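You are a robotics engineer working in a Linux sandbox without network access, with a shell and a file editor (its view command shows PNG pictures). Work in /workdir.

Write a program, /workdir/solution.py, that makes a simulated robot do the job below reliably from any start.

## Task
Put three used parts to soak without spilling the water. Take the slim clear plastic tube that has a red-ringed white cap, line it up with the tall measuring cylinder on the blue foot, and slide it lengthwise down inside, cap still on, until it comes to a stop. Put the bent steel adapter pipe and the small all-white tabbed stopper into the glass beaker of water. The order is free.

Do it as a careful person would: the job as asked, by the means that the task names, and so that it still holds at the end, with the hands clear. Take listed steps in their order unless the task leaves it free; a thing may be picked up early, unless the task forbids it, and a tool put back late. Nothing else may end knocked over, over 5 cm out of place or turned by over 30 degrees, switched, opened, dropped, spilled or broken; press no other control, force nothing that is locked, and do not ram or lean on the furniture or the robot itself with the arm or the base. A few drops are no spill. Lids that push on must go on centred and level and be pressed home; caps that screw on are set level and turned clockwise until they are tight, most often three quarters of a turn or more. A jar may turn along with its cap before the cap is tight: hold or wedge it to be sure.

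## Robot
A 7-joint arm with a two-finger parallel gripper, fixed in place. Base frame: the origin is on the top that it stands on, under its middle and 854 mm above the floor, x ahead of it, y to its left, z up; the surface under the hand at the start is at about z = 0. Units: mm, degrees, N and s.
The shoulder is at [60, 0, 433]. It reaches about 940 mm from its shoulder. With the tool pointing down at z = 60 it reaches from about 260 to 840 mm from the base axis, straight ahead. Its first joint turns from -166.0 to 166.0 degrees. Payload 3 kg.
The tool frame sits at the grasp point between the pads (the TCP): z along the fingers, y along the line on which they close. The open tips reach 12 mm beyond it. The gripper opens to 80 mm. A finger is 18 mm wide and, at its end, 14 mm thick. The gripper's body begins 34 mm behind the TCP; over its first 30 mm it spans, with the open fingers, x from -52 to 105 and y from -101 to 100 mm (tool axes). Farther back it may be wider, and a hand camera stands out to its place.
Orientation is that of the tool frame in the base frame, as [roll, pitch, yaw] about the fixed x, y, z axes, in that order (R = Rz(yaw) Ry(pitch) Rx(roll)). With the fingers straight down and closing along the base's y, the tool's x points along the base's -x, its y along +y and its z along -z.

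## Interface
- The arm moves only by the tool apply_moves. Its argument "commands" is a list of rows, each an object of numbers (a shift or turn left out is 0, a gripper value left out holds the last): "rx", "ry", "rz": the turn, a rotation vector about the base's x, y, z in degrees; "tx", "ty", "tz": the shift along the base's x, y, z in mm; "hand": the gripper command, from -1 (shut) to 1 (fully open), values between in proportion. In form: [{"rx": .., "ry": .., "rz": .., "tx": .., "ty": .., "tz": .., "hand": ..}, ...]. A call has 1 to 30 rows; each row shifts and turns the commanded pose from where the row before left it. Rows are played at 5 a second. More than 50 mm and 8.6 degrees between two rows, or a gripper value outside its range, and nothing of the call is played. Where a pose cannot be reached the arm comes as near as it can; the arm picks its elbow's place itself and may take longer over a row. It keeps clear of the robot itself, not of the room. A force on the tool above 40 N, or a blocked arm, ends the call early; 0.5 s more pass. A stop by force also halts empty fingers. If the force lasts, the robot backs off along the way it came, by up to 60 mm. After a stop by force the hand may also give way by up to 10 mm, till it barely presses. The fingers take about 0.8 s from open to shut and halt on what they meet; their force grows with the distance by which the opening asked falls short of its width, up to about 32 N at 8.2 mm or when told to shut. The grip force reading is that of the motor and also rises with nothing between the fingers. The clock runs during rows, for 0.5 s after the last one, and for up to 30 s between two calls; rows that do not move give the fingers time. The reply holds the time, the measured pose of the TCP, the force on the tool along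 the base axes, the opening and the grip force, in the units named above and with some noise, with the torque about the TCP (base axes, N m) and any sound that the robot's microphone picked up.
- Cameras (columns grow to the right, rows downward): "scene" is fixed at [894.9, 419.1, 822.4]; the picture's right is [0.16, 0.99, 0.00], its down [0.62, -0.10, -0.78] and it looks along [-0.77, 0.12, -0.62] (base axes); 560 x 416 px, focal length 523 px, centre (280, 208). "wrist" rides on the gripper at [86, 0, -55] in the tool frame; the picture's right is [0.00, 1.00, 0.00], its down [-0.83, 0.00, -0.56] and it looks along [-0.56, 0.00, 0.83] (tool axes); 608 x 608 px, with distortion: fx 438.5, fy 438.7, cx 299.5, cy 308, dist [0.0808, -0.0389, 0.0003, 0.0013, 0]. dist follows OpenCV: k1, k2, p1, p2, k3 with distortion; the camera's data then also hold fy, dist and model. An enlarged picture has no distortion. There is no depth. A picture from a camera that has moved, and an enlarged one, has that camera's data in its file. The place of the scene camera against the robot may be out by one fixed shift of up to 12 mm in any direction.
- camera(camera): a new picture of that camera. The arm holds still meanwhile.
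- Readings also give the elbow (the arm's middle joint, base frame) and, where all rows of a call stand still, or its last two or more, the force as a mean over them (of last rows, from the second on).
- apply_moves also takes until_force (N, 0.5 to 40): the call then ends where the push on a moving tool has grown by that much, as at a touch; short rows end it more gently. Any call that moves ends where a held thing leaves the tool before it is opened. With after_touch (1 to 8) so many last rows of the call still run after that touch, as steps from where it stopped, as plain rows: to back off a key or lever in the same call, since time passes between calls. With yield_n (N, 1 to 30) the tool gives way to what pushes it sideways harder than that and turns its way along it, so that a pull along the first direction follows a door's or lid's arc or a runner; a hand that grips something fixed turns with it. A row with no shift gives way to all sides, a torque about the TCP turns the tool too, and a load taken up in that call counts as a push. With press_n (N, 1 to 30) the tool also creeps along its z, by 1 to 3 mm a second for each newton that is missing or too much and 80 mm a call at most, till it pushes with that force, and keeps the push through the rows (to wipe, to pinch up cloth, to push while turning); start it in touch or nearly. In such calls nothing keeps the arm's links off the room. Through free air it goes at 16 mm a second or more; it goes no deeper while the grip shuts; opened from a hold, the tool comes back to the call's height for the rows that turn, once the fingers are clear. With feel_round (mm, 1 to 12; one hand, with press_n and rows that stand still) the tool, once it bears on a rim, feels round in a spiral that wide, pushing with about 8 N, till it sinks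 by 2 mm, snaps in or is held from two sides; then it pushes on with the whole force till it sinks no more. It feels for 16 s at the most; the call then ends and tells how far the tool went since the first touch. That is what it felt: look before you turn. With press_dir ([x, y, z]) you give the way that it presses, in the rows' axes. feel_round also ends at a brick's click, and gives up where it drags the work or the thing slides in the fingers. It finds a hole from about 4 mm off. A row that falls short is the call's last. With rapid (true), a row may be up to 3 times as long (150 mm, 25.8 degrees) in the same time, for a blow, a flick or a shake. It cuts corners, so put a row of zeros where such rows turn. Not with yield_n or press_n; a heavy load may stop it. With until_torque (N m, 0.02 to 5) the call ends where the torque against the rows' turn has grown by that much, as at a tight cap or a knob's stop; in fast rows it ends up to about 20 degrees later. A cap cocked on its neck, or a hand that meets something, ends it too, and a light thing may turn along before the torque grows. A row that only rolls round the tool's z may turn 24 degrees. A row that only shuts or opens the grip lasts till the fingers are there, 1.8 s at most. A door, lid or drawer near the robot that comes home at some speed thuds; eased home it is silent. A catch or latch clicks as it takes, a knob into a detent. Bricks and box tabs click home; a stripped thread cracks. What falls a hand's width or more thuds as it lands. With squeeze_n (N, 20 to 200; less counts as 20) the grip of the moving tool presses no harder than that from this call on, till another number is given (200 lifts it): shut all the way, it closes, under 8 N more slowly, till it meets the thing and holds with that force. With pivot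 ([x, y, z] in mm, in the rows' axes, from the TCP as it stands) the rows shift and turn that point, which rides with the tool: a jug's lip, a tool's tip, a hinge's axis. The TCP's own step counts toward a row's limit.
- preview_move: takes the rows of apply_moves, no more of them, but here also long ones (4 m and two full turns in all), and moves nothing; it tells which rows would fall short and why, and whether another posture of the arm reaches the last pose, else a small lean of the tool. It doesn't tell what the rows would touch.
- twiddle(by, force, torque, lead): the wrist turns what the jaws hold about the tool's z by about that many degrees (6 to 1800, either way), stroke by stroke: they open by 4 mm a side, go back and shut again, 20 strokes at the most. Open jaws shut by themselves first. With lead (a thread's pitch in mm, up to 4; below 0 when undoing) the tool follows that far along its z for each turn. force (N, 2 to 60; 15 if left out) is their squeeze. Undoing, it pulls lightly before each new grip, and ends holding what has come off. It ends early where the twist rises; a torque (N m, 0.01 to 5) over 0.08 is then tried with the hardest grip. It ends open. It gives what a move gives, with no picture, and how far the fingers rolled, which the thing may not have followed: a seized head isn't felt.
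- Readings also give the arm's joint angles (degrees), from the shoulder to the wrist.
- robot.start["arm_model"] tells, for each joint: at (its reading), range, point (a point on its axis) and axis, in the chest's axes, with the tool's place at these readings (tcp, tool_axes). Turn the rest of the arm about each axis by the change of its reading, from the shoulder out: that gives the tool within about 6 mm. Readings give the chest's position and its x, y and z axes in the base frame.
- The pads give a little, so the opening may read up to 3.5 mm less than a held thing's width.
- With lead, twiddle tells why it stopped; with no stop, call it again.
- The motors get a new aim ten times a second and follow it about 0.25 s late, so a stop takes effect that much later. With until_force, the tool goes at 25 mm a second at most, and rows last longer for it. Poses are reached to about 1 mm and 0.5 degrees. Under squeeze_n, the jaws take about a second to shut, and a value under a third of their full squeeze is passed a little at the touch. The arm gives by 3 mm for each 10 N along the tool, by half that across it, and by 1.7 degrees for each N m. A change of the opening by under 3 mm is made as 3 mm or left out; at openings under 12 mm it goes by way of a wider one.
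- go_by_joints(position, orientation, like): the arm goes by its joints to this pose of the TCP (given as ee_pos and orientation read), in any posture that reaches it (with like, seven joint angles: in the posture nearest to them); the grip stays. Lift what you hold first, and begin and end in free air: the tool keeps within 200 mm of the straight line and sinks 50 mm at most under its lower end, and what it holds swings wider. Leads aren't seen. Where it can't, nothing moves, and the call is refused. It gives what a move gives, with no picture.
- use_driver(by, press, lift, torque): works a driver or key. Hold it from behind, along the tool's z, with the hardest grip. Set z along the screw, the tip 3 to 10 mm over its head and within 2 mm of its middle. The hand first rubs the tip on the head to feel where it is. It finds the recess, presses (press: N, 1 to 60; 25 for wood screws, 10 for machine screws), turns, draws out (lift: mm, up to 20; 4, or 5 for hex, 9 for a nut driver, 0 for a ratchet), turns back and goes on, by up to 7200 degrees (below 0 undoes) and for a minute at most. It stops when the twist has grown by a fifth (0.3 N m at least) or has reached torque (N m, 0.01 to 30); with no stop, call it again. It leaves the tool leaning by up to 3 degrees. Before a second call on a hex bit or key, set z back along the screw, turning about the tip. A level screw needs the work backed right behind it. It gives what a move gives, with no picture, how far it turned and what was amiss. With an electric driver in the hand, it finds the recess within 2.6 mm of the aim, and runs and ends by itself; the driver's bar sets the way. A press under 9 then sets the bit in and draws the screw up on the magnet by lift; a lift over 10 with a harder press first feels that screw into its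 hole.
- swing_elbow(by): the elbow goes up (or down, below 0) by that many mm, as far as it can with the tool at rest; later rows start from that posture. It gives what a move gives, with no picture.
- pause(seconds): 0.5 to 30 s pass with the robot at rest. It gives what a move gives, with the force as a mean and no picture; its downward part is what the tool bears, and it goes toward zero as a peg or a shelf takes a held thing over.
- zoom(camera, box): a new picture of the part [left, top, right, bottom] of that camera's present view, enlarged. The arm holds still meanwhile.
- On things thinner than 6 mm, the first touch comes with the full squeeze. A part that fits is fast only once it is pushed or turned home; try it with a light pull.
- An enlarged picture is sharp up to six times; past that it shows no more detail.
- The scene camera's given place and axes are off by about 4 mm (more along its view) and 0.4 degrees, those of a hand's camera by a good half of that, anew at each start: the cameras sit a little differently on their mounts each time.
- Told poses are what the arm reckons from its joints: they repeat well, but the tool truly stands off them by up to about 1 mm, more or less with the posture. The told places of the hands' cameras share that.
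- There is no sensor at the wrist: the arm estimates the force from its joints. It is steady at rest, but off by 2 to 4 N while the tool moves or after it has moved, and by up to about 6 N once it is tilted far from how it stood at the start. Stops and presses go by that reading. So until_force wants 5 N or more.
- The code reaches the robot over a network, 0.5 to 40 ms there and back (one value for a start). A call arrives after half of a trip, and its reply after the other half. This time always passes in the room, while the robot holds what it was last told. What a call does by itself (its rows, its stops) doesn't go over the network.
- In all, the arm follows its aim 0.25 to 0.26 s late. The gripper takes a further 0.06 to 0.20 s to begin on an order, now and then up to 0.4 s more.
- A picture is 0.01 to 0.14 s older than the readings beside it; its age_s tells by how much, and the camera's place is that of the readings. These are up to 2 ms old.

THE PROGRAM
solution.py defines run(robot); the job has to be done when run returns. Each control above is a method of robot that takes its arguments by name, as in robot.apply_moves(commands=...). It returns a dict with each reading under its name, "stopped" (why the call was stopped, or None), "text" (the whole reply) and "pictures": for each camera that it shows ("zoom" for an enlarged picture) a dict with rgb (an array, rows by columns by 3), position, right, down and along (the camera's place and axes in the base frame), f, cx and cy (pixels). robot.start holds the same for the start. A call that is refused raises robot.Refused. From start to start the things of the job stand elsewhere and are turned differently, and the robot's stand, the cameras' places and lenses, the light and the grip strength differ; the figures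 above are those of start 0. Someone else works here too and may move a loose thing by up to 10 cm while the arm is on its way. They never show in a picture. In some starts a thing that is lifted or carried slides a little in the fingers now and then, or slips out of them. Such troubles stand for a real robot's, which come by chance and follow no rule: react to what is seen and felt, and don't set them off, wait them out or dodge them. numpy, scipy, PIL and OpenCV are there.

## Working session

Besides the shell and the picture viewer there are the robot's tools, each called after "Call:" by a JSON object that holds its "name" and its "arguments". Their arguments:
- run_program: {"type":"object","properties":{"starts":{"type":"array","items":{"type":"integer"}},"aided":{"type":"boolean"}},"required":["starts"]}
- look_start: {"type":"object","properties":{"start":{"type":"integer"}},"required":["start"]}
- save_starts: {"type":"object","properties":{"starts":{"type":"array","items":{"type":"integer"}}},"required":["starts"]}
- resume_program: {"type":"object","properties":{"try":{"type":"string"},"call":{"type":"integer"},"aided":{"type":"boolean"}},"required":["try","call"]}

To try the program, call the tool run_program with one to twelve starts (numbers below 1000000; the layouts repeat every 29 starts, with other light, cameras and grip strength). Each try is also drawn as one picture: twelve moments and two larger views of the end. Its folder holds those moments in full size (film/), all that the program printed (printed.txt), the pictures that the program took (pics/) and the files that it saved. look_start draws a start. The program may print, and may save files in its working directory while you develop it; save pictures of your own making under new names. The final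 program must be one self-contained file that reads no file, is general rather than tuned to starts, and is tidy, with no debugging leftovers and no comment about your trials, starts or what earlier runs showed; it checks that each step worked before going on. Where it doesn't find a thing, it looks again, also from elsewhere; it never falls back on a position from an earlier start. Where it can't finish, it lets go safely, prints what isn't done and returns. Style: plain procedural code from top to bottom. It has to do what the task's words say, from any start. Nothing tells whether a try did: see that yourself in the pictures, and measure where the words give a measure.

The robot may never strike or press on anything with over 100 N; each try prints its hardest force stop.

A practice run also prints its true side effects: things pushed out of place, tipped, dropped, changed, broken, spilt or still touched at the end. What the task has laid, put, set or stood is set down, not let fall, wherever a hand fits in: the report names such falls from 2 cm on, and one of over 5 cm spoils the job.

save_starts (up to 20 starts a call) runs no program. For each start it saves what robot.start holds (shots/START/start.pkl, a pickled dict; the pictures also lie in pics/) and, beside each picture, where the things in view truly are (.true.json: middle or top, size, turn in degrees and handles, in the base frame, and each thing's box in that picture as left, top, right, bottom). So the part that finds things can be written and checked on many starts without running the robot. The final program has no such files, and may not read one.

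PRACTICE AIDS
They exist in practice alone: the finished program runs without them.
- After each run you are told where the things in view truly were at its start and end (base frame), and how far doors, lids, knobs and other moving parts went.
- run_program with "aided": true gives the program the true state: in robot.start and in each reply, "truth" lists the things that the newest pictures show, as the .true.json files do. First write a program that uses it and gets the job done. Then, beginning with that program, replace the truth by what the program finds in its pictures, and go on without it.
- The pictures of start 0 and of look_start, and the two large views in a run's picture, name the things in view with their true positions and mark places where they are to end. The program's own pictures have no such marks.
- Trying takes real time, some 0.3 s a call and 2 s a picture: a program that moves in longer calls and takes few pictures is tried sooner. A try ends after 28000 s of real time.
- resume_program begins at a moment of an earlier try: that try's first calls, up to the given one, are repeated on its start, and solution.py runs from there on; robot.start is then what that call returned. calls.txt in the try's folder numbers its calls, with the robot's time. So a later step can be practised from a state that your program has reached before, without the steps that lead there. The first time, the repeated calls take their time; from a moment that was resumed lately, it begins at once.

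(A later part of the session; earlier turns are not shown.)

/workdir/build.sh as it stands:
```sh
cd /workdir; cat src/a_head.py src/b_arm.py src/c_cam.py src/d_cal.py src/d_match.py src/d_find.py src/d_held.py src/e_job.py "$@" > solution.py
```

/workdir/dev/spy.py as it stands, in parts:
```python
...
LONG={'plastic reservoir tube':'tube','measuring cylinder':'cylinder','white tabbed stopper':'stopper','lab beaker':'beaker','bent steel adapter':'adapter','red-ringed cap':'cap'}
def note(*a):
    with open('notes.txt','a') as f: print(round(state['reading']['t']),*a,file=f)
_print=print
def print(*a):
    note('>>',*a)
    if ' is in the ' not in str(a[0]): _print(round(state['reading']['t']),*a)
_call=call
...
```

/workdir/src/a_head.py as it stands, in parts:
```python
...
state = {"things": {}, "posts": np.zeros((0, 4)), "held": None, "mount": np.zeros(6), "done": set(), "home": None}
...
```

```bash
cd /workdir; cat src/d_match* src/d_find*
```

```text
# ---------------------------------------------------------------- patterns in pictures

def grid(reach, cell):
    steps = np.arange(-int(reach / cell), int(reach / cell) + 1) * cell
    return np.meshgrid(steps, steps)


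def flatten(picture, origin, axes, reach, cell):
    """The picture laid out on the plane through origin with these x and y axes, and where it has any."""
    u, v = grid(reach, cell)
    pixels = project(picture, origin + u[..., None] * axes[:, 0] + v[..., None] * axes[:, 1]).astype(np.float32)
    blur = 0.4 * cell * picture["f"] / np.linalg.norm(origin - picture["position"])
    rgb = cv2.GaussianBlur(picture["rgb"].astype(np.float32), (0, 0), max(blur, 0.3))
    seen = cv2.remap(open_view(picture), pixels, None, cv2.INTER_NEAREST) > 0
    return cv2.remap(rgb, pixels, None, cv2.INTER_LINEAR, borderMode=cv2.BORDER_REPLICATE), seen


def ramp(values, low, high):
    return np.clip((values - low) / (high - low), 0, 1)


def cues(rgb, cell):
    """Layers from 0 to 1 that hardly depend on the light. "faint" and "bold" are complex: an edge
    of that strength with its direction, as a doubled angle."""
    log = np.log(cv2.GaussianBlur(rgb, (0, 0), 0.7) + 10)
    slope = (cv2.Sobel(log, -1, 1, 0) + 1j * cv2.Sobel(log, -1, 0, 1)) / 8
    slant, steep = (slope ** 2).mean(2), (np.abs(slope) ** 2).mean(2)
    pale = log.min(2)
    ground = cv2.erode(pale, np.ones((2 * int(11 / cell) + 1,) * 2, np.uint8))
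    for _ in range(int(40 / cell)):                 # it grows back into all but small pale spots
        ground = np.minimum(cv2.dilate(ground, None), pale)
    thin = np.ones((2 * int(2 / cell) + 3,) * 2, np.uint8)
    red, green, blue = log.transpose(2, 0, 1)
    return {"faint": slant / (steep + 0.018 ** 2), "bold": slant / (steep + 0.07 ** 2),
            "busy": steep / (steep + 0.07 ** 2), "white": ramp(pale - ground, 0.03, 0.16),
            "line": ramp(cv2.morphologyEx(green, cv2.MORPH_BLACKHAT, thin), 0.05, 0.6),
            "red": ramp(red - 2 * green + blue, 0.2, 0.7), "blue": ramp(blue - red, 0.25, 0.55)}


def pattern(name, u, v, cell):
    """What a thing looks like from above. Each test is (cue, region, direction across its edges,
    the mean that fails it, the mean that is usual)."""
    radius, outward, side = np.hypot(u, v), np.arctan2(v, u), np.abs(v)
    if name in RIMS:
        off = radius - RIMS[name]
        return [("line", np.abs(off) < max(0.8, 0.6 * cell), 0, 0.05, 0.7), ("faint", np.abs(off) < 1 + cell, outward, 0, 0.8),
                ("line", np.abs(off - 5.5) < 1.5, 0, 1, 0)]
    if name == "foot":
        return [("blue", np.abs(radius - 22) < 6, 0, 0, 0.8), ("blue", np.abs(radius - 44) < 6, 0, 0.6, 0)]
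    if name == "stopper":
        return [("white", radius < 9.5, 0, 0.1, 0.85), ("white", np.abs(radius - 18) < 3.5, 0, 0.35, 0),
                ("faint", np.abs(radius - 9.5) < 1 + cell, outward, -0.6, 0.7),
                ("busy", np.abs(radius - 27) < 7, 0, 0.5, 0), ("red", radius < 24, 0, 0.03, 0)]
    if name == "tube":
        barrel = (u > 18) & (u < 100)
        return [("red", (np.abs(u) < 5) & (side < 8.5), 0, 0.1, 0.9),
                ("red", (np.abs(np.abs(u) - 15) < 7) & (side < 9), 0, 0.3, 0),
                ("white", (np.abs(u - 11) < 5) & (side < 7), 0, -0.5, 0.8),
                ("faint", barrel & (np.abs(side - BARREL) < 0.4 + 0.6 * cell), np.pi / 2, -0.05, 0.6),
                ("busy", (u < 60) & (u > -25) & (np.abs(side - 26) < 6), 0, 0.7, 0)]
    arc = 40.0                      # the adapter: two straight legs joined by an arc of this radius
    corner = arc * np.tan(np.pi / 8)
    swept = np.clip(np.arctan2(corner - u, arc - v), 0, np.pi / 4)
    du, dv = u - corner, v - arc
    aside = np.abs(du * np.sin(swept) + dv * np.cos(swept) + arc)
    along = corner + np.abs(du * np.cos(swept) - dv * np.sin(swept))
    across, flanged = np.pi / 2 - swept, swept > np.pi / 8
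    pipe = (along < LEG - 3) & (aside < PIPE + 0.5)
    brim = (np.abs(along - LEG + 2) < 2.5) & (aside > PIPE + 1.5) & (aside < 11)
    return [("bold", pipe & flanged, across, 0.05, 0.65), ("bold", pipe & ~flanged, across, 0.05, 0.65),
            ("busy", brim & flanged, 0, -1, 0.7), ("busy", brim & ~flanged, 0, 2.5, 0),
            ("busy", (np.abs(along - LEG - 5 - 3 * cell) < 5) & (aside < 7), 0, 1, 0),
            ("busy", (along < LEG - 6) & (np.abs(aside - 13 - 4 * cell) < 6), 0, 0.6, 0)]


def fuse(pictures, origin, axes, reach, cell):
    """The cues on a plane, as a mean over the pictures that show each place."""
    total, count = {}, 0
    for picture in pictures:
        rgb, seen = flatten(picture, origin, axes, reach, cell)
        count = count + seen
        for cue, layer in cues(rgb, cell).items():
            total[cue] = total.get(cue, 0) + layer * seen
    return {cue: layer / np.maximum(count, 1) for cue, layer in total.items()}


def match(name, layers, cell, turns):
    """For each cell: how well the thing fits with its reference point there, and at which of the turns."""
    u, v = grid(SPANS[name], cell)
    rows, columns = layers["busy"].shape
    edge = len(u) // 2
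    size = [fft.next_fast_len(n + edge) for n in (rows, columns)]
    spectra = {cue: fft.fft2(layers[cue].astype(np.complex64), size) for cue, *_ in pattern(name, u, v, cell)}
    scores = np.ones((len(turns), rows, columns), np.float32)
    for score, (angle, mirror) in zip(scores, turns):
        c, s, _ = heading(angle)
        for cue, region, across, bad, usual in pattern(name, c * u + s * v, mirror * (c * v - s * u), cell):
            kernel = region / max(region.sum(), 1)
            if np.iscomplexobj(layers[cue]):
                kernel = kernel * np.exp(-2j * (np.radians(angle) + mirror * across))
            mean = fft.ifft2(spectra[cue] * fft.fft2(kernel[::-1, ::-1].astype(np.complex64), size))
            score *= np.maximum((mean.real[edge:edge + rows, edge:edge + columns] - bad) / (usual - bad), 0)
    return scores.max(0), scores.argmax(0)


def candidates(name, pictures, centre, reach, cell, turns=None, count=1):
    """The places within reach of a centre where a thing fits best, as things with a "score"."""
    turns = turns or TURNS.get(name, [(0, 1)])
    origin, wide = at_height(centre, LEVELS[name]), reach + SPANS[name]
    scores, which = match(name, fuse(pictures, origin, np.eye(3), wide, cell), cell, turns)
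    u, v = grid(wide, cell)
    scores[(np.hypot(u, v) > reach) | ((origin[0] + u < 165) & (origin[1] + v < 230))] = -1      # or under the robot
    found = []
    for _ in range(count):
        best = np.unravel_index(scores.argmax(), scores.shape)
        angle, mirror = turns[which[best]]
        found.append({"at": origin + (u[best], v[best], 0), "axes": frame(mirror * UP, heading(angle)),
                      "score": float(scores[best])})
        scores[np.hypot(u - u[best], v - v[best]) < 45] = -1
    return found


def refine(name, picture, rough):
    """The best fit in a close picture near a rough one."""
    if name not in TURNS:
        return candidates(name, [picture], rough["at"], 14, 0.3)[0]
    better = candidates(name, [picture], rough["at"], 16, 1.0)[0]
    angle = np.degrees(np.arctan2(better["axes"][1, 0], better["axes"][0, 0]))
    turns = [(angle + change, better["axes"][2, 2]) for change in np.arange(-5, 5.1, 1)]
    return candidates(name, [picture], better["at"], 5, 0.5, turns)[0]


# ---------------------------------------------------------------- the lie of the land

def tall_points(first, second):
    """Points that stand well above the bench, from two pictures that were taken side by side."""
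    eye, other_eye = camera_pose(first)[0], camera_pose(second)[0]
    axes, base, cell = frame(UP, other_eye - eye), np.linalg.norm(other_eye - eye), 1.5
    (left, seen), (right, also_seen) = (flatten(picture, at_height(eye, 0), axes, 750, cell) for picture in (first, second))
    left, right = (cv2.cvtColor(rgb, cv2.COLOR_RGB2GRAY) for rgb in (left, right))
    matcher = cv2.StereoSGBM_create(-16, 96, 7, 400, 1600, 1, 0, 15, 100, 1)
    shift = matcher.compute(left.astype(np.uint8), right.astype(np.uint8)) / 16
    rows, columns = np.indices(shift.shape)
    also_seen = also_seen[rows, np.clip(columns - shift.astype(int), 0, len(shift) - 1)]
    edge = np.abs(cv2.Sobel(np.log(cv2.GaussianBlur(left, (0, 0), 1) + 10), -1, 1, 0)) > 0.3
    good = edge & (shift > 0) & (cv2.erode((seen & also_seen).astype(np.uint8), np.ones((11, 11))) > 0)
    u, v = grid(750, cell)
    ground = at_height(eye, 0) + np.column_stack([u[good], v[good]]) @ axes[:, :2].T
    points = eye + (ground - eye) * (base / (base + cell * shift[good]))[:, None]
    return points[points[:, 2] > 150]


def posts_under(points):
    """Columns of balls that stand for whatever is tall, apart from the vessels."""
    for vessel in RIMS:
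        points = points[np.linalg.norm((points - state["things"][vessel]["at"])[:, :2], axis=1) > 60]
    cells = np.round(points[:, :2] / 25)
    groups = [points[(cells == cell).all(1)] for cell in np.unique(cells, axis=0)]
    tops = np.array([(*group[:, :2].mean(0), np.percentile(group[:, 2], 80)) for group in groups if len(group) > 15])
    posts = []
    for top in tops:
        height = tops[np.linalg.norm((tops - top)[:, :2], axis=1) < 80, 2].max()
        posts += [(top[0], top[1], z, 18) for z in np.arange(height - 8, 40, -35)]
    return np.array(posts).reshape(-1, 4)


def chart(pairs):
    """Note from pairs of pictures where the things are, what stands tall and where there is bare bench."""
    pictures = [picture for pair in pairs for picture in pair]
    marks = calibrate(pictures)
    state["things"] = {name: sightings(name, pictures, *WORKSPACE)[0] for name in NAMES}
    state["posts"] = posts_under(np.vstack([tall_points(*pair) for pair in pairs]))

    marks = marks[np.abs(marks[:, 2]) < 30]
    marks = marks[cKDTree(marks).query_ball_point(marks, 40, return_length=True) > 5]
    places = [thing["at"] for name, thing in state["things"].items() if thing["score"] > ROUGH[name]]
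    under_robot = [SHOULDER + 100 * heading(side) for side in (0, 120, 240)]
    state["outline"] = ConvexHull(np.vstack([marks, *places, *under_robot])[:, :2]).equations

    centre, reach = WORKSPACE
    busy = fuse(pictures, centre, np.eye(3), reach, 2.0)["busy"] > 0.2
    litter = centre[:2] + np.dstack(grid(reach, 2.0))[busy]
    known = np.vstack([balls_of(name, thing) for name, thing in state["things"].items()])
    state["litter"] = cKDTree(litter[cKDTree(known[:, :2]).query(litter)[0] > 20])


def survey():
    """Look over the bench, with a small step aside at each stop so that heights can be told."""
    pairs = []
    for picture in sweep(*SWEEPS[0]):
        p, R = tool_pose()
        slide_to((p + 50 * unit(np.multiply(picture["right"], (1, 1, 0))), R), 25)
        if np.linalg.norm(tool_pose()[0] - p) > 40:
            pairs.append((picture, take_picture()))
    if not pairs:
        raise Setback("there is no way to look over the bench")
    chart(pairs)
    for name in RIMS:
        if state["things"][name]["score"] < ROUGH[name]:
            locate(name)


def off_bench(point):
    """How far a point lies outside the part of the bench that is known to be there."""
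    return max(0.0, (state["outline"] @ (point[0], point[1], 1)).max())


def litter_round(name, thing):
    """The largest share of the ground round any bit of a thing that was not bare in the survey."""
    return state["litter"].query_ball_point(balls_of(name, thing)[:, :2], 35, return_length=True).max() / 960


# ---------------------------------------------------------------- finding things

def sightings(name, pictures, centre, reach, count=1):
    """The likeliest places of a thing, best first. The cylinder is told by its rim or by its foot."""
    found = candidates(name, pictures, centre, reach, 2.0, count=count)
    if name == "cylinder":
        found += [dict(foot, at=at_height(foot["at"], LEVELS[name]))
                  for foot in candidates("foot", pictures, centre, reach, 2.0, count=count)]
    return sorted(found, key=lambda thing: -thing["score"])


def new_places(name, pictures, centre, reach):
    """Where a thing that has gone astray may be. What was there all along counts for little."""
    found = sightings(name, pictures, centre, reach, 12)
    others = np.vstack([balls_of(other, thing) for other, thing in state["things"].items() if other != name])
    for thing in found:
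        free = (np.linalg.norm(others[:, :2] - thing["at"][:2], axis=1) - others[:, 3]).min() > 3
        thing["score"] *= free / (1 + (litter_round(name, thing) / 0.15) ** 2)
    return sorted((thing for thing in found if thing["score"] > ROUGH[name] / 3), key=lambda thing: -thing["score"])[:3]


def close_look(name, guess):
    """Go to a guess and measure the thing if it is there. Give the picture, and if so its enlargement."""
    picture = go_and_look(middle_of(name, guess), (280, 450) if state["held"] and name == "beaker" else (450,))
    if picture:
        rough = sightings(name, [picture], guess["at"], 30)[0]
        zoomed = enlarge(picture, middle_of(name, rough), SPANS[name])
        found = refine(name, zoomed, rough)
        if found["score"] > SURE[name]:
            state["things"][name] = found
            return picture, zoomed
    return picture, None


def places_to_try(name, picture):
    """Yield places for a missing thing: first near where it was, then from all over the bench."""
    if picture:
        yield from new_places(name, [picture], state["things"][name]["at"], 240)
    for stops in SWEEPS:
        print(f"searching the bench for the {name}")
        pictures = list(sweep(*stops))
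        if pictures:
            yield from new_places(name, pictures, *WORKSPACE)


def locate(name):
    """Measure a thing from close by, wherever it is now. Give the picture and its enlargement."""
    picture, zoomed = close_look(name, state["things"][name])
    if zoomed:
        return picture, zoomed
    for guess in places_to_try(name, picture):
        picture, zoomed = close_look(name, guess)
        if zoomed:
            print(f"found the {name} at another place")
            return picture, zoomed
    raise Lost(f"the {name} is nowhere to be seen")


def check_vessels(picture):
    """Measure anew any vessel that a picture shows away from its place."""
    for name in RIMS:
        seen = sightings(name, [picture], state["things"][name]["at"], 130)[0]
        if seen["score"] > ROUGH[name] and apart(name, seen, state["things"][name]) > 18:
            close_look(name, seen)


def confirm(name):
    """With the hand just over a thing: is it still where it was measured?"""
    thing = state["things"][name]
    seen = refine(name, take_picture(), thing)
    return seen["score"] > SURE[name] / 3 and np.linalg.norm(seen["at"] - thing["at"]) < 13


def share_inside(name, zoomed):
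    """The share of its vessel's mouth that has the look of a part: red, white or the warm hue of steel."""
    height, reach = (8, 14) if name == "tube" else (-35, 26)
    rgb, _ = flatten(zoomed, state["things"][VESSELS[name]]["at"] + height * UP, np.eye(3), reach, 0.25)
    mouth = np.hypot(*grid(reach, 0.25)) < reach
    if name == "tube":
        return cues(rgb, 0.25)["red"][mouth].mean()
    log = np.log(cv2.GaussianBlur(rgb, (0, 0), 2) + 10)[mouth]
    red, _, blue = (log - np.median(log, axis=0)).T
    return np.mean(blue > 0.2 if name == "stopper" else (red - blue > 0.12) & (blue < 0.1))


def arrived(name):
    """Look into a part's vessel: is the part there?"""
    return share_inside(name, locate(VESSELS[name])[1]) > SHOWS[name]
```

```bash
cd /workdir; cat src/d_held* src/e_job*
```

```text
# ---------------------------------------------------------------- the part in hand

def fine_detail(picture):
    """A picture with a further layer that holds its edges and its print."""
    layers = cues(picture["rgb"].astype(np.float32), 0.5)
    ink = layers["line"] - cv2.GaussianBlur(layers["line"], (0, 0), 4)
    detail = np.dstack([layers["bold"].real, layers["bold"].imag, 2 * ink]) * (open_view(picture) > 0)[..., None]
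    return dict(picture, detail=detail.astype(np.float32))


def face_of(name, held, margins=(0, 0)):
    """A grid of points, in the tool frame, over that side of a held part which the camera sees."""
    low, high, lift, cell = FACES[name]
    u, v = np.meshgrid(*(np.arange(a - margin, b + margin, cell) for a, b, margin in zip(low, high, margins)))
    return held["at"] + np.dstack([u, v, np.full(u.shape, lift)]) @ held["axes"].T


def detail_at(picture, points):
    p, R = picture["tool"]
    return cv2.remap(picture["detail"], project(picture, p + points @ R.T).astype(np.float32), None, cv2.INTER_LINEAR)


def note_looks(name, held, picture):
    """How a long part looks in the fingers while its place is still known from the grasp."""
    face, balls = face_of(name, held), balls_of(name, held)
    on_it = (np.linalg.norm(face[..., None, :] - balls[:, :3], axis=3) < balls[:, 3] + 2 + FACES[name][2] / 2).any(2)
    return detail_at(fine_detail(picture), face) * (on_it & (np.linalg.norm(face, axis=2) > 18))[..., None]


def track(name, held, looks, picture):
    """Where a part lies in the fingers that has tilted or slid since it had these looks, and how well that fits."""
    picture, margins = fine_detail(picture), np.array([16.0, 2.5])

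    def trial(tilt, drop):
        R = turn((0, 1, 0), tilt)
        there = {"at": R @ (held["at"] + drop * held["axes"][:, 2]), "axes": R @ held["axes"]}
        likeness = cv2.matchTemplate(detail_at(picture, face_of(name, there, margins)), looks, cv2.TM_CCORR_NORMED)
        _, best, _, place = cv2.minMaxLoc(likeness)
        there["at"] += there["axes"][:, :2] @ (FACES[name][3] * np.array(place) - margins)
        return best - np.hypot(tilt, drop) / 500, tilt, drop, there

    best = trial(0, 0)
    if best[0] < 0.7:
        for tilts, drops, step in ((45, 16, (3, 2)), (3, 3, (1, 1)), (0.8, 0.8, (0.4, 0.4))):
            changes = product(np.arange(-tilts, tilts + 0.1, step[0]), np.arange(-drops, drops + 0.1, step[1]))
            best = max([trial(best[1] + tilt, best[2] + drop) for tilt, drop in changes], key=lambda tried: tried[0])
    return best[3], best[0]


def measure_held():
    """Bring the place of a long part in the fingers up to date; tell how far it has slid since last time."""
    held = state["held"]
    if held["name"] not in FACES:
        return 0
    there, likeness = track(held["name"], held["grasped"], held["looks"], take_picture())
    if likeness < 0.25:
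        raise Setback(f"the {held['name']} has shifted too far in the fingers")
    slide = apart(held["name"], there, held)
    if slide < SLIDES[held["name"]]:
        return 0
    print(f"the {held['name']} has slid by {slide:.0f} mm in the fingers")
    held.update(there)
    return slide


# ---------------------------------------------------------------- picking up

def grasp_on(point, way, lean, flip=1):
    """The pose with the fingertips astride a point, just off the bench and leaning towards way."""
    R = frame(way * np.sin(np.radians(lean)) - UP * np.cos(np.radians(lean)), flip * way)
    return at_height(point, BENCH + 1.5 + 12 * abs(R[2, 2]) + 9 * abs(R[2, 0])), R


def option_for(pose, cost, **notes):
    """Come down on a grasp from above; the way in slants where the reach is short."""
    p, R = pose
    inward = max(0.0, np.linalg.norm((p - SHOULDER)[:2]) - 800) / 3 * heading(bearing(p))
    return {"cost": cost, "poses": [(p + 70 * UP - inward, R), pose], **notes}


def working_grasps(name, thing):
    """Grasps from which a part can go into its vessel: the long parts are taken by one end."""
    at, axes = thing["at"], thing["axes"]
    if name == "stopper":
        return [option_for(grasp_on(at - heading(side) * 5 * np.sin(np.radians(lean)), heading(side), lean, flip),
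                           lean / 4, release=25)
                for side, lean, flip in product(bearing(at) + np.arange(0, 360, 15), (0, 12, 24, 38), (1, -1))]
    if name == "tube":
        ends = [(at + (TABS - 4.5) * axes[:, 0], axes[:, 0], 0, 34, True)]
    else:
        ends = [(at + (LEG - 11) * axes[:, 0], -axes[:, 0], 0, 19, False),
                (at + (LEG - 20) * axes @ BEND, -axes @ BEND, 15, 28, False)]
    options = []
    for (point, way, cost, release, by_front), lean in product(ends, (30, 15, 0) if name == "tube" else (40, 25, 12, 0)):
        way = unit(way * (1, 1, 0))
        front = 12 * np.sin(np.radians(lean)) + 9 * np.cos(np.radians(lean)) if by_front else 0
        options.append(option_for(grasp_on(point - front * way, way, lean), cost + (30 - lean) / 2, release=release))
    return options


def shifting_grasps(name, thing):
    """Any grasps that will do to move a thing a little way over the bench."""
    at, axes = thing["at"], thing["axes"]
    if name == "cylinder":
        return [option_for((at - 12 * UP, grasp_on(at, heading(side), lean, flip)[1]), lean / 5)
                for side, lean, flip in product(bearing(at) + np.arange(0, 360, 30), (0, 30), (1, -1))]
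    if name == "stopper":
        return working_grasps(name, thing) + [
            option_for(grasp_on(at - short * heading(side), heading(side), lean), 3 * short)
            for short, lean, side in product(range(4, 16), (32, 40), bearing(at) + np.array([-15, 0, 15]))]
    if name == "tube":
        holds = [(axes[:, 0], along) for along in (35, 55, 75, 90)]
    else:
        holds = [(axes[:, 0], along) for along in (14, 25, 36)] + [(axes @ BEND, along) for along in (14, 26)]
    return [option_for(grasp_on(at + along * way, unit(way * (1, 1, 0)), lean, flip),
                       abs(lean) / 3 + np.linalg.norm(at + along * way - middle_of(name, thing)) / 5)
            for (way, along), lean, flip in product(holds, (-38, -25, -12, 0, 12, 25, 38), (1, -1))]


def touch_down(pose):
    """Lower the hand to a pose, or to just above what it meets before that; tell by how much it fell short."""
    p, R = pose
    settle_at((p + 0.45 * (tool_pose()[0] - p), R))
    stopped = slide_to(pose, 3, until_force=7)
    check_load()
    short = tool_pose()[0][2] - p[2]
    if stopped or short > 1.2:
        slide_to((tool_pose()[0] + 2.5 * UP, R), 2)
    return short


def grab(name, plan):
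    """Go to a planned grasp, make sure that the thing is still there, and shut the fingers on it."""
    set_opening(OPENING)
    travel(plan)
    if not confirm(name):
        raise Setback(f"the {name} is no longer where it was")
    if touch_down(plan["poses"][1]) > 7:
        raise Setback(f"the hand met something on its way down to the {name}")
    set_opening(0)
    least, most = WIDTHS[name]
    if not least < state["reading"]["width"] < most:
        set_opening(OPENING)
        raise Setback(f"the fingers missed the {name}")
    p, R = tool_pose()
    thing = state["things"].pop(name)
    held = {"name": name, "at": R.T @ (thing["at"] - p), "axes": R.T @ thing["axes"],
            "lay": thing["axes"], "taken": plan["poses"][:2]}
    if name in FACES:                               # the pads turn a long part in line and centre it
        nearest = np.argsort((balls_of(name, held)[:, :3] ** 2).sum(1))[:2]
        line = np.subtract(*balls_of(name, held)[nearest, :3])
        held["axes"] = Rotation.align_vectors([line * (1, 0, 1)], [line])[0].as_matrix() @ held["axes"]
        held["at"][1] -= balls_of(name, held)[nearest[0], 1]
    state["held"] = held


def let_go(opening):
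    state["held"]["lay"] = tool_pose()[1] @ state["held"]["axes"]
    note_release()
    set_opening(opening)


def set_down(pose):
    touch_down(pose)
    let_go(OPENING)
    move_to((tool_pose()[0] + 60 * UP, pose[1]), 12)


def put_back():
    """Lay what is in hand down again where it was taken from."""
    above, place = state["held"]["taken"]
    height = above[0][2] if np.linalg.norm((tool_pose()[0] - above[0])[:2]) < 30 else TRAVEL + 15
    plan = first_in_reach(rank([{"cost": 0, "poses": [above, place]}], OPENING, None, (height,)))
    travel(plan or {"route": routes_to(above, height)[0]})
    set_down(place)


def displaced(name, thing, offset, angle):
    """A thing turned about its middle and shifted."""
    middle = middle_of(name, thing)
    return {"at": middle + offset + turn(UP, angle) @ (thing["at"] - middle), "axes": turn(UP, angle) @ thing["axes"]}


def spots_near(name, distances, angles):
    """Bare spots to which a thing can be carried straight, as (cost, the thing there), best first."""
    thing, others = state["things"][name], obstacles(name)
    room_here = gap_between(balls_of(name, thing), others)
    spots = []
    for side, far, angle in product(range(0, 360, 30), distances, angles):
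        way = [displaced(name, thing, share * far * heading(side), share * angle) for share in np.linspace(0.1, 1, 7)]
        room = [gap_between(balls_of(name, there), others) for there in way]
        litter, overhang = litter_round(name, way[-1]), off_bench(way[-1]["at"])
        if min(room) > min(12, room_here - 1) and room[-1] > 25 and litter < 0.35 and overhang < 30:
            spots.append((far / 10 + abs(angle) / 8 + 60 * litter + overhang / 2, way[-1]))
    return sorted(spots, key=lambda spot: spot[0])


def plan_carry(name, spots):
    """A plan to take a thing, lift it a little and set it down at one of these spots; or None."""
    thing = state["things"][name]
    options = []
    for pick, (cost, there) in product(islice(rank(shifting_grasps(name, thing), OPENING, name), 10), spots):
        above, (p, R) = pick["poses"]
        spin = there["axes"] @ thing["axes"].T
        end = (there["at"] + spin @ (p - thing["at"]), spin @ R)
        lifted = p + 0.3 * (above[0] - p)
        options.append({"cost": cost + pick["cost"],
                        "poses": [above, (p, R), (lifted, R), (at_height(end[0], lifted[2]), end[1]), end]})
    return first_in_reach(rank(options, OPENING, name))


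def carry(name, plan):
    grab(name, plan)
    move_to(plan["poses"][2], 6)
    move_to(plan["poses"][3], 10)
    set_down(plan["poses"][4])


def stand_cylinder_aside(name, spots):
    """Move the cylinder to where it leaves the way free for carrying a part to one of these spots."""
    locate("cylinder")
    home = state["things"]["cylinder"]
    for spot in spots_near("cylinder", (100, 140, 180), (0,))[:16]:
        state["things"]["cylinder"] = spot[1]
        helps = plan_carry(name, spots)
        state["things"]["cylinder"] = home
        plan = helps and plan_carry("cylinder", [spot])
        if plan:
            print(f"standing the cylinder aside to get at the {name}")
            state["home"] = home
            carry("cylinder", plan)
            return


def stand_cylinder_back():
    if state["home"]:
        locate("cylinder")
        if np.linalg.norm(state["things"]["cylinder"]["at"] - state["home"]["at"]) > 20:
            plan = plan_carry("cylinder", [(0, state["home"])])
            if not plan:
                raise Setback("there is no way to stand the cylinder back")
            carry("cylinder", plan)
        state["home"] = None


def make_room(name):
    """Move a part to a spot nearby at which it can be taken properly."""
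    near = spots_near(name, (40, 70, 100, 130), (0,) if name == "stopper" else (0, -40, 40, -90, 90))
    options = [dict(grasp, cost=cost + grasp["cost"] / 2, spot=i) for i, (cost, there) in enumerate(near)
               for grasp in working_grasps(name, there)[::19 if name == "stopper" else 1]]
    usable = {}
    for plan in islice(rank(options, OPENING, name), 120):
        usable.setdefault(plan["spot"], (plan["cost"], near[plan["spot"]][1]))
    spots = list(usable.values())
    plan = plan_carry(name, spots)
    if spots and not plan and "tube" not in state["done"]:
        stand_cylinder_aside(name, spots)
        plan = plan_carry(name, spots)
    if not plan:
        raise Setback(f"there is no room to take the {name}")
    print(f"moving the {name} to where it can be taken properly")
    carry(name, plan)
    stand_cylinder_back()


def pick_up(name):
    """Take a part so that it can go into its vessel, and lift it a little."""
    for _ in range(4):
        check_vessels(locate(name)[0])
        plan = first_in_reach(rank(working_grasps(name, state["things"][name]), OPENING, name))
        if plan:
            grab(name, plan)
            held = state["held"]
            held["release"] = plan["release"]
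            if name in FACES:
                held.update(grasped=dict(held), looks=note_looks(name, held, take_picture()))
            move_to(plan["poses"][0], 12)
            return
        make_room(name)
    raise Setback(f"there is no room to take the {name}")


# ---------------------------------------------------------------- putting in

def hanging_poses(down, centre):
    """Tool rotations that point the held part's line (in tool axes) straight down, with the offset of its point."""
    upright = frame(down, np.array([0.0, 0.0, 1.0]))
    for side in range(0, 360, 15):
        R = frame(-UP, heading(side)) @ upright.T
        yield R, R @ centre


def cylinder_options():
    """Ways to hold the tube upright: first with its tip over the cylinder, then with its tabs on the rim."""
    held = state["held"]
    rim = state["things"]["cylinder"]["at"] + UP
    return [{"cost": 0, "poses": [(rim + height * UP - offset, R) for height in (TIP + 20, TABS)]}
            for R, offset in hanging_poses(held["axes"][:, 0], held["at"])]


def beaker_options():
    """Ways to lower the held part into the middle of the beaker, each as deep as the hand allows."""
    held = state["held"]
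    rim = state["things"]["beaker"]["at"]
    balls = balls_of(held["name"], held)
    if held["name"] == "stopper":
        rotations = [frame(lean * heading(bearing(rim)) - UP, heading(side))
                     for side, lean in product(range(0, 360, 20), (0, 0.3))]
        offsets = [np.zeros(3)] * len(rotations)
    else:
        top, bottom = sorted((balls[0, :3], balls[-1, :3]), key=np.linalg.norm)
        rotations, offsets = zip(*[pose for lean, share in product((0, 8, 16), (0.3, 0.45)) for pose in hanging_poses(
            turn((0, 1, 0), -lean) @ (bottom - top), 0.75 * (top + share * (bottom - top)) + 0.25 * held["at"])])
    glass = balls_of("beaker", state["things"]["beaker"])
    options = []
    for R, offset in zip(rotations, offsets):
        hang = (balls[:, 3] - balls[:, :3] @ R[2]).max()
        levels = np.arange(rim[2] + hang + 20, BENCH + 5 + hang, -2.0)
        positions = np.array([at_height(rim - offset, z) for z in levels])
        fits = hand_gap(positions, np.array([R] * len(levels)), held["release"], glass) > 3
        depth = np.cumprod(fits).sum() - 1
        if depth > 0 and levels[depth] - hang < rim[2] - 5:
            options.append({"cost": levels[depth] - hang, "poses": [(positions[0], R), (positions[depth], R)]})
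    return options


def approach(vessel, list_options, heights):
    """Bring the held part over a vessel's mouth, with a new plan if it slides on the way. Give the plan's poses."""
    check_vessels(locate(vessel)[0])
    measure_held()
    for _ in range(3):
        plan = first_in_reach(rank(list_options(), state["held"]["release"], vessel, heights))
        if not plan:
            raise Setback(f"there is no way to the {vessel}'s mouth")
        travel(plan)
        settle_at(plan["poses"][0])
        if not measure_held():
            return plan["poses"]
    raise Setback(f"the {state['held']['name']} keeps sliding in the fingers")


def hang_tube():
    """Slide the held tube down into the cylinder until its tabs bear on the rim."""
    for _ in range(2):
        above, (home, R) = approach("cylinder", cylinder_options, (TRAVEL + 15,))
        stopped = slide_to((home + 7 * UP, R), 4, until_force=7) or slide_to((home - 8 * UP, R), 0.8, until_force=6)
        check_load()
        if stopped and tool_pose()[0][2] < home[2] + 16:
            slide_to((tool_pose()[0] + UP, R), 1)
            let_go(state["held"]["release"])
            move_to((tool_pose()[0] + 50 * UP, R), 10)
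            return
        print("the tube did not go home; drawing it out again")
        move_to(above, 10)
    raise Setback("the tube does not go into the cylinder")


def lower_into_beaker():
    """Lower the held part as far into the beaker as the hand can go, and let go of it there."""
    for _ in range(2):
        above, inside = approach("beaker", beaker_options, (LOW, 260, TRAVEL))
        slide_to(inside, 4, until_force=7)
        check_load()
        if tool_pose()[0][2] < inside[0][2] + 15:
            let_go(state["held"]["release"])
            move_to(above, 8)
            return
        print(f"the {state['held']['name']} caught on the beaker; lifting it again")
        move_to(above, 10)
    raise Setback(f"the {state['held']['name']} does not go into the beaker")


# ---------------------------------------------------------------- the job

def clear_hand():
    """Have the hand empty, open and above everything."""
    if state["held"] and state["reading"]["width"] < 4:
        note_release()
    if state["held"]:
        put_back()
    rise()
    set_opening(80)


def soak(name):
    """Put one part into its vessel, beginning anew after a setback. True once it is seen in there."""
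    for attempt in range(ATTEMPTS + 1):
        try:
            clear_hand()
            stand_cylinder_back()
            way = state["things"][name]["at"] - state["things"][VESSELS[name]]["at"]
            if attempt and np.linalg.norm(way[:2]) < 42:
                if arrived(name):
                    return True
                print(f"the {name} is not in the {VESSELS[name]}")
            if attempt == ATTEMPTS:
                break
            pick_up(name)
            if measure_held() > 15 and attempt < 2:
                raise Setback(f"taking the {name} afresh")
            if name == "tube":
                hang_tube()
            else:
                lower_into_beaker()
        except Lost as loss:
            print(loss)
            break
        except Setback as setback:
            print(setback)
    return False


def run(robot):
    state["robot"], state["reading"] = robot, robot.start
    learn_arm(robot.start)
    learn_camera(robot.start)
    try:
        survey()
        for name in 2 * list(VESSELS):
            if name not in state["done"] and soak(name):
                print(f"the {name} is in the {VESSELS[name]}")
                state["done"].add(name)
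                del state["things"][name]
        clear_hand()
    except Setback as setback:
        print(setback)
    for name in VESSELS:
        if name not in state["done"]:
            print(f"not done: the {name} is not in the {VESSELS[name]}")
```

```bash
cd /workdir; python3 - <<'E'
s=open('dev/spy.py').read()
s=s.replace("""def note(*a):
    with open('notes.txt','a') as f: print(round(state['reading']['t']),*a,file=f)
_print=print
""","""_print=print
def note(*a):
    with open('notes.txt','a') as f: _print(round(state['reading']['t']),*a,file=f)
""")
open('dev/spy.py','w').write(s)
E
bash build.sh dev/spy.py; python3 -c "import solution"
```

```text
(no output)
```

Call:
{"name": "run_program", "arguments": {"starts": [0], "aided": true}}

```text
start 0: the program ran to its end; ended at 480 s after 369 calls; force stops 0; side effects: none; picture: runs/014_start0/film.png
truly, at the start (base frame, mm): plastic reservoir tube middle [366.0, 497.0, 9.0], turned -135.0 degrees; measuring cylinder middle [296.0, 803.0, 121.0], turned 74.0 degrees; white tabbed stopper middle [6.0, 603.0, 6.0], turned 8.0 degrees; lab beaker middle [233.0, 591.0, 44.0], turned 155.0 degrees; bent steel adapter middle [68.0, 359.0, 5.0], turned -135.0 degrees; front carton flap middle [591.0, 455.0, 314.0], turned to 104.0 degrees (shut 0.0, open 180.0); back carton flap middle [639.0, 408.0, 314.0], turned to 104.0 degrees (shut 0.0, open 180.0)
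truly, at the end (base frame, mm): plastic reservoir tube middle [298.0, 801.0, 196.0], turned -120.0 degrees; measuring cylinder middle [296.0, 803.0, 121.0], turned 74.0 degrees; white tabbed stopper middle [214.0, 602.0, 33.0], turned -51.0 degrees; lab beaker middle [233.0, 595.0, 44.0], turned 160.0 degrees; bent steel adapter middle [236.0, 594.0, 42.0], turned -82.0 degrees; red-ringed cap middle [298.0, 801.0, 255.0], turned -120.0 degrees
truly, parts that move: front carton flap turns from 0 (shut) to 180 (open) degrees: 104 at the start, 104 to 104 on the way, 104 at the end; back carton flap turns from 0 (shut) to 180 (open) degrees: 104 at the start, 104 to 104 on the way, 104 at the end; valve knob turns from 0 (shut) to 180 (open) degrees: -0 at the start, -0 to -0 on the way, -0 at the end
135 the adapter has slid by 26 mm in the fingers
149 the adapter has shifted too far in the fingers
205 the adapter has slid by 25 mm in the fingers
224 MOVED beaker [233.0, 591.0, 44.0] 155.0 -> [233.0, 595.0, 44.0] 160.0 0 apply_moves tool [228.7, 581.0, 115.0]
224 SLID adapter [21. 18. 27.] [27. 15. -0.] z 115.0 w 11.3
228 MOVED adapter [220.0, 478.0, 16.0] 32.0 -> [243.0, 474.0, 6.0] 11.0 94 apply_moves tool [227.9, 581.1, 201.9]
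239 the adapter is not in the beaker
260 found the adapter at another place
306 the adapter has shifted too far in the fingers
328 SLID adapter [27. 18. 27.] [29. 17. 22.] z 14.9 w 11.1
```

```bash
cd /workdir; ls runs/014_start0 runs/014_start0/pics | head -120 | tr '\n' ' '; cat runs/014_start0/notes.txt
```

```text
runs/014_start0: calls.txt film film.png notes.txt pics printed.txt solution.py  runs/014_start0/pics: 000_scene.json 000_scene.png 000_wrist.json 000_wrist.png 005_wrist.json 005_wrist.png 009_wrist.json 009_wrist.png 015_wrist.json 015_wrist.png 018_wrist.json 018_wrist.png 024_wrist.json 024_wrist.png 027_wrist.json 027_wrist.png 033_wrist.json 033_wrist.png 037_wrist.json 037_wrist.png 044_wrist.json 044_wrist.png 047_wrist.json 047_wrist.png 054_wrist.json 054_wrist.png 055_zoom.json 055_zoom.png 065_wrist.json 065_wrist.png 077_wrist.json 077_wrist.png 078_zoom.json 078_zoom.png 098_wrist.json 098_wrist.png 099_zoom.json 099_zoom.png 107_wrist.json 107_wrist.png 108_zoom.json 108_zoom.png 117_wrist.json 117_wrist.png 123_wrist.json 123_wrist.png 126_wrist.json 126_wrist.png 133_wrist.json 133_wrist.png 134_zoom.json 134_zoom.png 136_wrist.json 136_wrist.png 144_wrist.json 144_wrist.png 164_wrist.json 164_wrist.png 165_zoom.json 165_zoom.png 174_wrist.json 174_wrist.png 180_wrist.json 180_wrist.png 184_wrist.json 184_wrist.png 190_wrist.json 190_wrist.png 191_zoom.json 191_zoom.png 193_wrist.json 193_wrist.png 200_wrist.json 200_wrist.png 214_wrist.json 214_wrist.png 215_zoom.json 215_zoom.png 221_wrist.json 221_wrist.png 222_zoom.json 222_zoom.png 228_wrist.json 228_wrist.png 229_zoom.json 229_zoom.png 236_wrist.json 236_wrist.png 237_zoom.json 237_zoom.png 243_wrist.json 243_wrist.png 244_zoom.json 244_zoom.png 253_wrist.json 253_wrist.png 260_wrist.json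 260_wrist.png 263_wrist.json 263_wrist.png 269_wrist.json 269_wrist.png 270_zoom.json 270_zoom.png 272_wrist.json 272_wrist.png 280_wrist.json 280_wrist.png 299_wrist.json 299_wrist.png 0 plan 1 cost 3 gap 60 end [556.  78. 564.] z [-0.07 -0.49 -0.87] h 560
6 plan 1 cost 3 gap 60 end [518. 205. 564.] z [-0.32  0.38 -0.87] h 564
13 plan 1 cost 4 gap 60 end [348. 411. 564.] z [ 0.31 -0.39 -0.87] h 564
22 plan 1 cost 3 gap 60 end [231. 472. 564.] z [-0.49  0.03 -0.87] h 564
29 plan 1 cost 12 gap 22 end [-35. 493. 564.] z [ 0.49 -0.05 -0.87] h 564
38 chart ['cylinder 0.81 [ 0. -1.]', 'beaker 0.49 [-1. -1.]', 'stopper 1.00 [ 0. -1.]', 'adapter 0.41 [-6.8  1.2]', 'tube 0.48 [-0. -1.]'] 416 [-0.88 -4.44 -0.94  0.09 -0.06 -0.12]
58 plan 1 cost 113 gap 3 end [-34. 598. 358.] z [ 0.56  0.05 -0.83] h 461
63 fit stopper 0.90 [-0.3 -1.6] rough 1.17 cam z 450
63 plan 2 cost 3 gap 60 end [  6. 601.  10.] z [-0.  0. -1.] h 400
71 fit stopper 0.51 [-0.6 -0.1] rough 0.9 cam z 133
78 plan 1 cost 37 gap 60 end [185. 572. 193.] z [ 0.46 -0.42 -0.78] h 181
85 fit beaker 1.29 [-1.3  0.4] rough 1.22 cam z 281
85 plan 2 cost 78 gap 60 end [232. 591.  90.] z [ 0.  0. -1.] h 181
100 plan 1 cost 57 gap 60 end [194. 602. 358.] z [ 0.54 -0.16 -0.83] h 379
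104 fit beaker 1.60 [-1.3  0.4] rough 0.66 cam z 449
104 share stopper 0.1 [234.0, 595.0, 31.0]
104 >> the stopper is in the beaker
106 plan 1 cost 58 gap 60 end [ 41. 395. 358.] z [ 0.39 -0.41 -0.83] h 379
110 fit adapter 0.43 [-1.3 -0.8] rough 0.61 cam z 450
110 plan 2 cost -2 gap 33 end [ 55. 394.  12.] z [ 0.45 -0.45 -0.77] h 400
118 fit adapter 0.51 [-3.3 -0.3] rough 0.43 cam z 179
128 track adapter 0.77 slide 0.0 
128 plan 1 cost 37 gap 60 end [185. 573. 193.] z [ 0.46 -0.42 -0.78] h 181
134 fit beaker 1.23 [-1.   0.7] rough 1.11 cam z 280
135 track adapter 0.44 slide 25.7 
135 >> the adapter has slid by 26 mm in the fingers
135 plan 2 cost 18 gap 60 end [221. 597. 108.] z [ 0.38 -0.38 -0.85] h 198
149 track adapter 0.24 slide 23.5 
149 >> the adapter has shifted too far in the fingers
149 plan 2 cost 6 gap 33 end [ 55. 394.  12.] z [ 0.45 -0.45 -0.77] h 415
176 plan 1 cost 57 gap 60 end [ 44. 393. 358.] z [ 0.38 -0.41 -0.83] h 379
178 fit adapter 0.47 [-0.5 -0.8] rough 0.64 cam z 451
178 plan 2 cost -2 gap 33 end [ 54. 392.  12.] z [ 0.45 -0.45 -0.77] h 400
186 fit adapter 0.51 [-3.5 -0.3] rough 0.47 cam z 179
197 track adapter 0.74 slide 0.0 
197 plan 1 cost 37 gap 49 end [185. 574. 193.] z [ 0.46 -0.42 -0.78] h 181
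204 fit beaker 1.26 [-1.   0.4] rough 1.19 cam z 280
205 track adapter 0.42 slide 25.3 
205 >> the adapter has slid by 25 mm in the fingers
205 plan 2 cost 21 gap 60 end [227. 581. 108.] z [ 0.37  0.37 -0.85] h 197
216 track adapter 0.33 slide 8.0 
224 >> MOVED beaker [233.0, 591.0, 44.0] 155.0 -> [233.0, 595.0, 44.0] 160.0 0 apply_moves tool [228.7, 581.0, 115.0]
224 >> SLID adapter [21. 18. 27.] [27. 15. -0.] z 115.0 w 11.3
224 stop [228.7, 581.0, 115.0] [1.6, 1.1, 2.1] 11.3 stopped in row 24: the force on the tool changed by as much 
226 MOVED adapter [218.0, 556.0, 100.0] -168.0 -> [220.0, 478.0, 16.0] 32.0 107 apply_moves tool [227.7, 580.8, 114.9]
228 >> MOVED adapter [220.0, 478.0, 16.0] 32.0 -> [243.0, 474.0, 6.0] 11.0 94 apply_moves tool [227.9, 581.1, 201.9]
232 plan 1 cost 73 gap 60 end [197. 572. 358.] z [ 0.49  0.27 -0.83] h 379
239 fit beaker 1.59 [-1.  -0.8] rough 0.6 cam z 450
239 share adapter 0.0 [243.0, 474.0, 6.0]
239 >> the adapter is not in the beaker
239 plan 1 cost 61 gap 60 end [202. 572. 358.] z [ 0.49  0.27 -0.83] h 357
243 fit adapter 0.16 [ 48.4 114.6] rough 0.33 cam z 451
243 plan 1 cost 62 gap 60 end [198. 542. 358.] z [ 0.5   0.26 -0.83] h 358
249 fit adapter 0.15 [10.4 84.1] rough 0.32 cam z 451
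249 plan 1 cost 62 gap 60 end [162. 568. 358.] z [ 0.48  0.3  -0.83] h 358
254 fit adapter 0.13 [-12.6 151.6] rough 0.22 cam z 450
254 plan 1 cost 64 gap 60 end [190. 484. 358.] z [ 0.53 -0.19 -0.83] h 357
260 fit adapter 0.36 [-0.6 -1.4] rough 0.59 cam z 450
260 >> found the adapter at another place
260 plan 2 cost 44 gap 41 end [233. 437.  12.] z [-0.1   0.41 -0.91] h 400
274 fit adapter 0.36 [ 0.9 -0.9] rough 0.36 cam z 168
280 stop [232.9, 436.5, 15.0] [-0.7, 2.5, 3.0] 44.0 stopped in row 11: the force on the tool changed by as much 
286 track adapter 0.74 slide 0.0 
286 plan 1 cost 37 gap 60 end [278. 574. 193.] z [-0.03  0.62 -0.78] h 181
292 fit beaker 1.34 [-0.4 -0.5] rough 1.12 cam z 280
293 track adapter 0.59 slide 2.0 
293 plan 2 cost 30 gap 56 end [228. 599. 109.] z [ 0.69 -0.4  -0.61] h 195
306 track adapter 0.2 slide 2.6 
306 >> the adapter has shifted too far in the fingers
306 plan 2 cost 54 gap 26 end [233. 437.  12.] z [-0.1   0.41 -0.91] h 415
328 >> SLID adapter [27. 18. 27.] [29. 17. 22.] z 14.9 w 11.1
328 stop [232.7, 436.8, 14.9] [-1.1, 2.6, 1.4] 11.1 stopped in row 11: the force on the tool changed by as much 
330 MOVED adapter [241.0, 475.0, 9.0] 13.0 -> [242.0, 476.0, 5.0] 15.0 92 apply_moves tool [232.6, 436.6, 17.2]
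336 plan 1 cost 59 gap 60 end [270. 458. 358.] z [-0.53  0.19 -0.83] h 379
340 fit adapter 0.32 [-0.6 -2. ] rough 0.56 cam z 452
340 plan 2 cost 2 gap 33 end [234. 437.  12.] z [-0.18  0.62 -0.77] h 400
350 fit adapter 0.29 [ 0.4 -1. ] rough 0.32 cam z 179
356 stop [234.1, 437.1, 15.1] [-2.7, 1.8, 2.3] 44.0 stopped in row 11: the force on the tool changed by as much 
362 track adapter 0.78 slide 0.0 
362 plan 1 cost 36 gap 60 end [278. 574. 193.] z [-0.03  0.62 -0.78] h 181
368 fit beaker 1.23 [-0.1 -0.8] rough 1.14 cam z 281
369 track adapter 0.53 slide 1.2 
369 plan 2 cost 26 gap 60 end [231. 588. 107.] z [ 0.17  0.62 -0.76] h 195
383 track adapter 0.3 slide 2.8 
400 plan 1 cost 75 gap 34 end [214. 629. 358.] z [ 0.27 -0.49 -0.83] h 379
406 fit beaker 1.60 [-0.7  0.1] rough 0.62 cam z 450
406 share adapter 0.123 [236.0, 594.0, 42.0]
406 >> the adapter is in the beaker
408 plan 1 cost 57 gap 60 end [348. 544. 358.] z [ 0.14 -0.54 -0.83] h 379
411 fit tube 1.09 [1.5 0. ] rough 0.86 cam z 450
411 plan 2 cost 40 gap 12 end [322. 543.  10.] z [ 0. -0. -1.] h 400
421 fit tube 1.04 [-2.  3.] rough 1.09 cam z 133
432 track tube 0.84 slide 0.6 [array([ 0.9, -0.7,  0.6]), array([ 1.1, -0.2,  0.6])]
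432 plan 1 cost 59 gap 60 end [247. 809. 363.] z [ 0.36  0.5  -0.78] h 266
439 fit cylinder 1.34 [ 1.1 -1.3] rough 0.63 cam z 450
440 track tube 0.84 slide 1.1 [array([0.5, 0.4, 0.3]), array([ 1. , -0.6,  0.3])]
440 plan 2 cost 5 gap 60 end [297. 802. 260.] z [-0.71  0.71  0.  ] h 415
451 track tube 0.76 slide 2.6 [array([ 0.7, -0.4, -2.8]), array([ 0.7, -0.4, -0.3])]
464 stop [298.0, 801.2, 260.5] [-1.7, 2.7, 4.4] 16.5 stopped in row 11: the force on the tool changed by as much 
471 plan 1 cost 61 gap 53 end [262. 783. 358.] z [ 0.49  0.27 -0.83] h 379
478 fit cylinder 1.08 [ 0.5 -1. ] rough 0.52 cam z 451
478 share tube 0.042 [298.0, 801.0, 196.0]
478 >> the tube is in the cylinder
```

```bash
cd /workdir; cat dev/mont.py; P=runs/014_start0/pics; python3 dev/mont.py /tmp/m.png 4 400 $P/123_wrist.png $P/126_wrist.png $P/136_wrist.png $P/144_wrist.png $P/260_wrist.png $P/263_wrist.png $P/272_wrist.png $P/280_wrist.png
```

```text
import sys,cv2,numpy as np
out=sys.argv[1]; cols=int(sys.argv[2]); size=int(sys.argv[3]); fs=sys.argv[4:]
ims=[]
for f in fs:
    im=cv2.imread(f); s=size/max(im.shape[:2]); im=cv2.resize(im,None,fx=s,fy=s,interpolation=cv2.INTER_AREA if s<1 else cv2.INTER_CUBIC)
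    c=np.zeros((size,size,3),np.uint8); c[:im.shape[0],:im.shape[1]]=im[:size,:size]
    cv2.putText(c,'/'.join(f.split('/')[-3::2])[:40],(3,12),0,.4,(0,255,255),1); ims.append(c)
while len(ims)%cols: ims.append(np.zeros_like(ims[0]))
cv2.imwrite(out,np.vstack([np.hstack(ims[i:i+cols]) for i in range(0,len(ims),cols)]))
```

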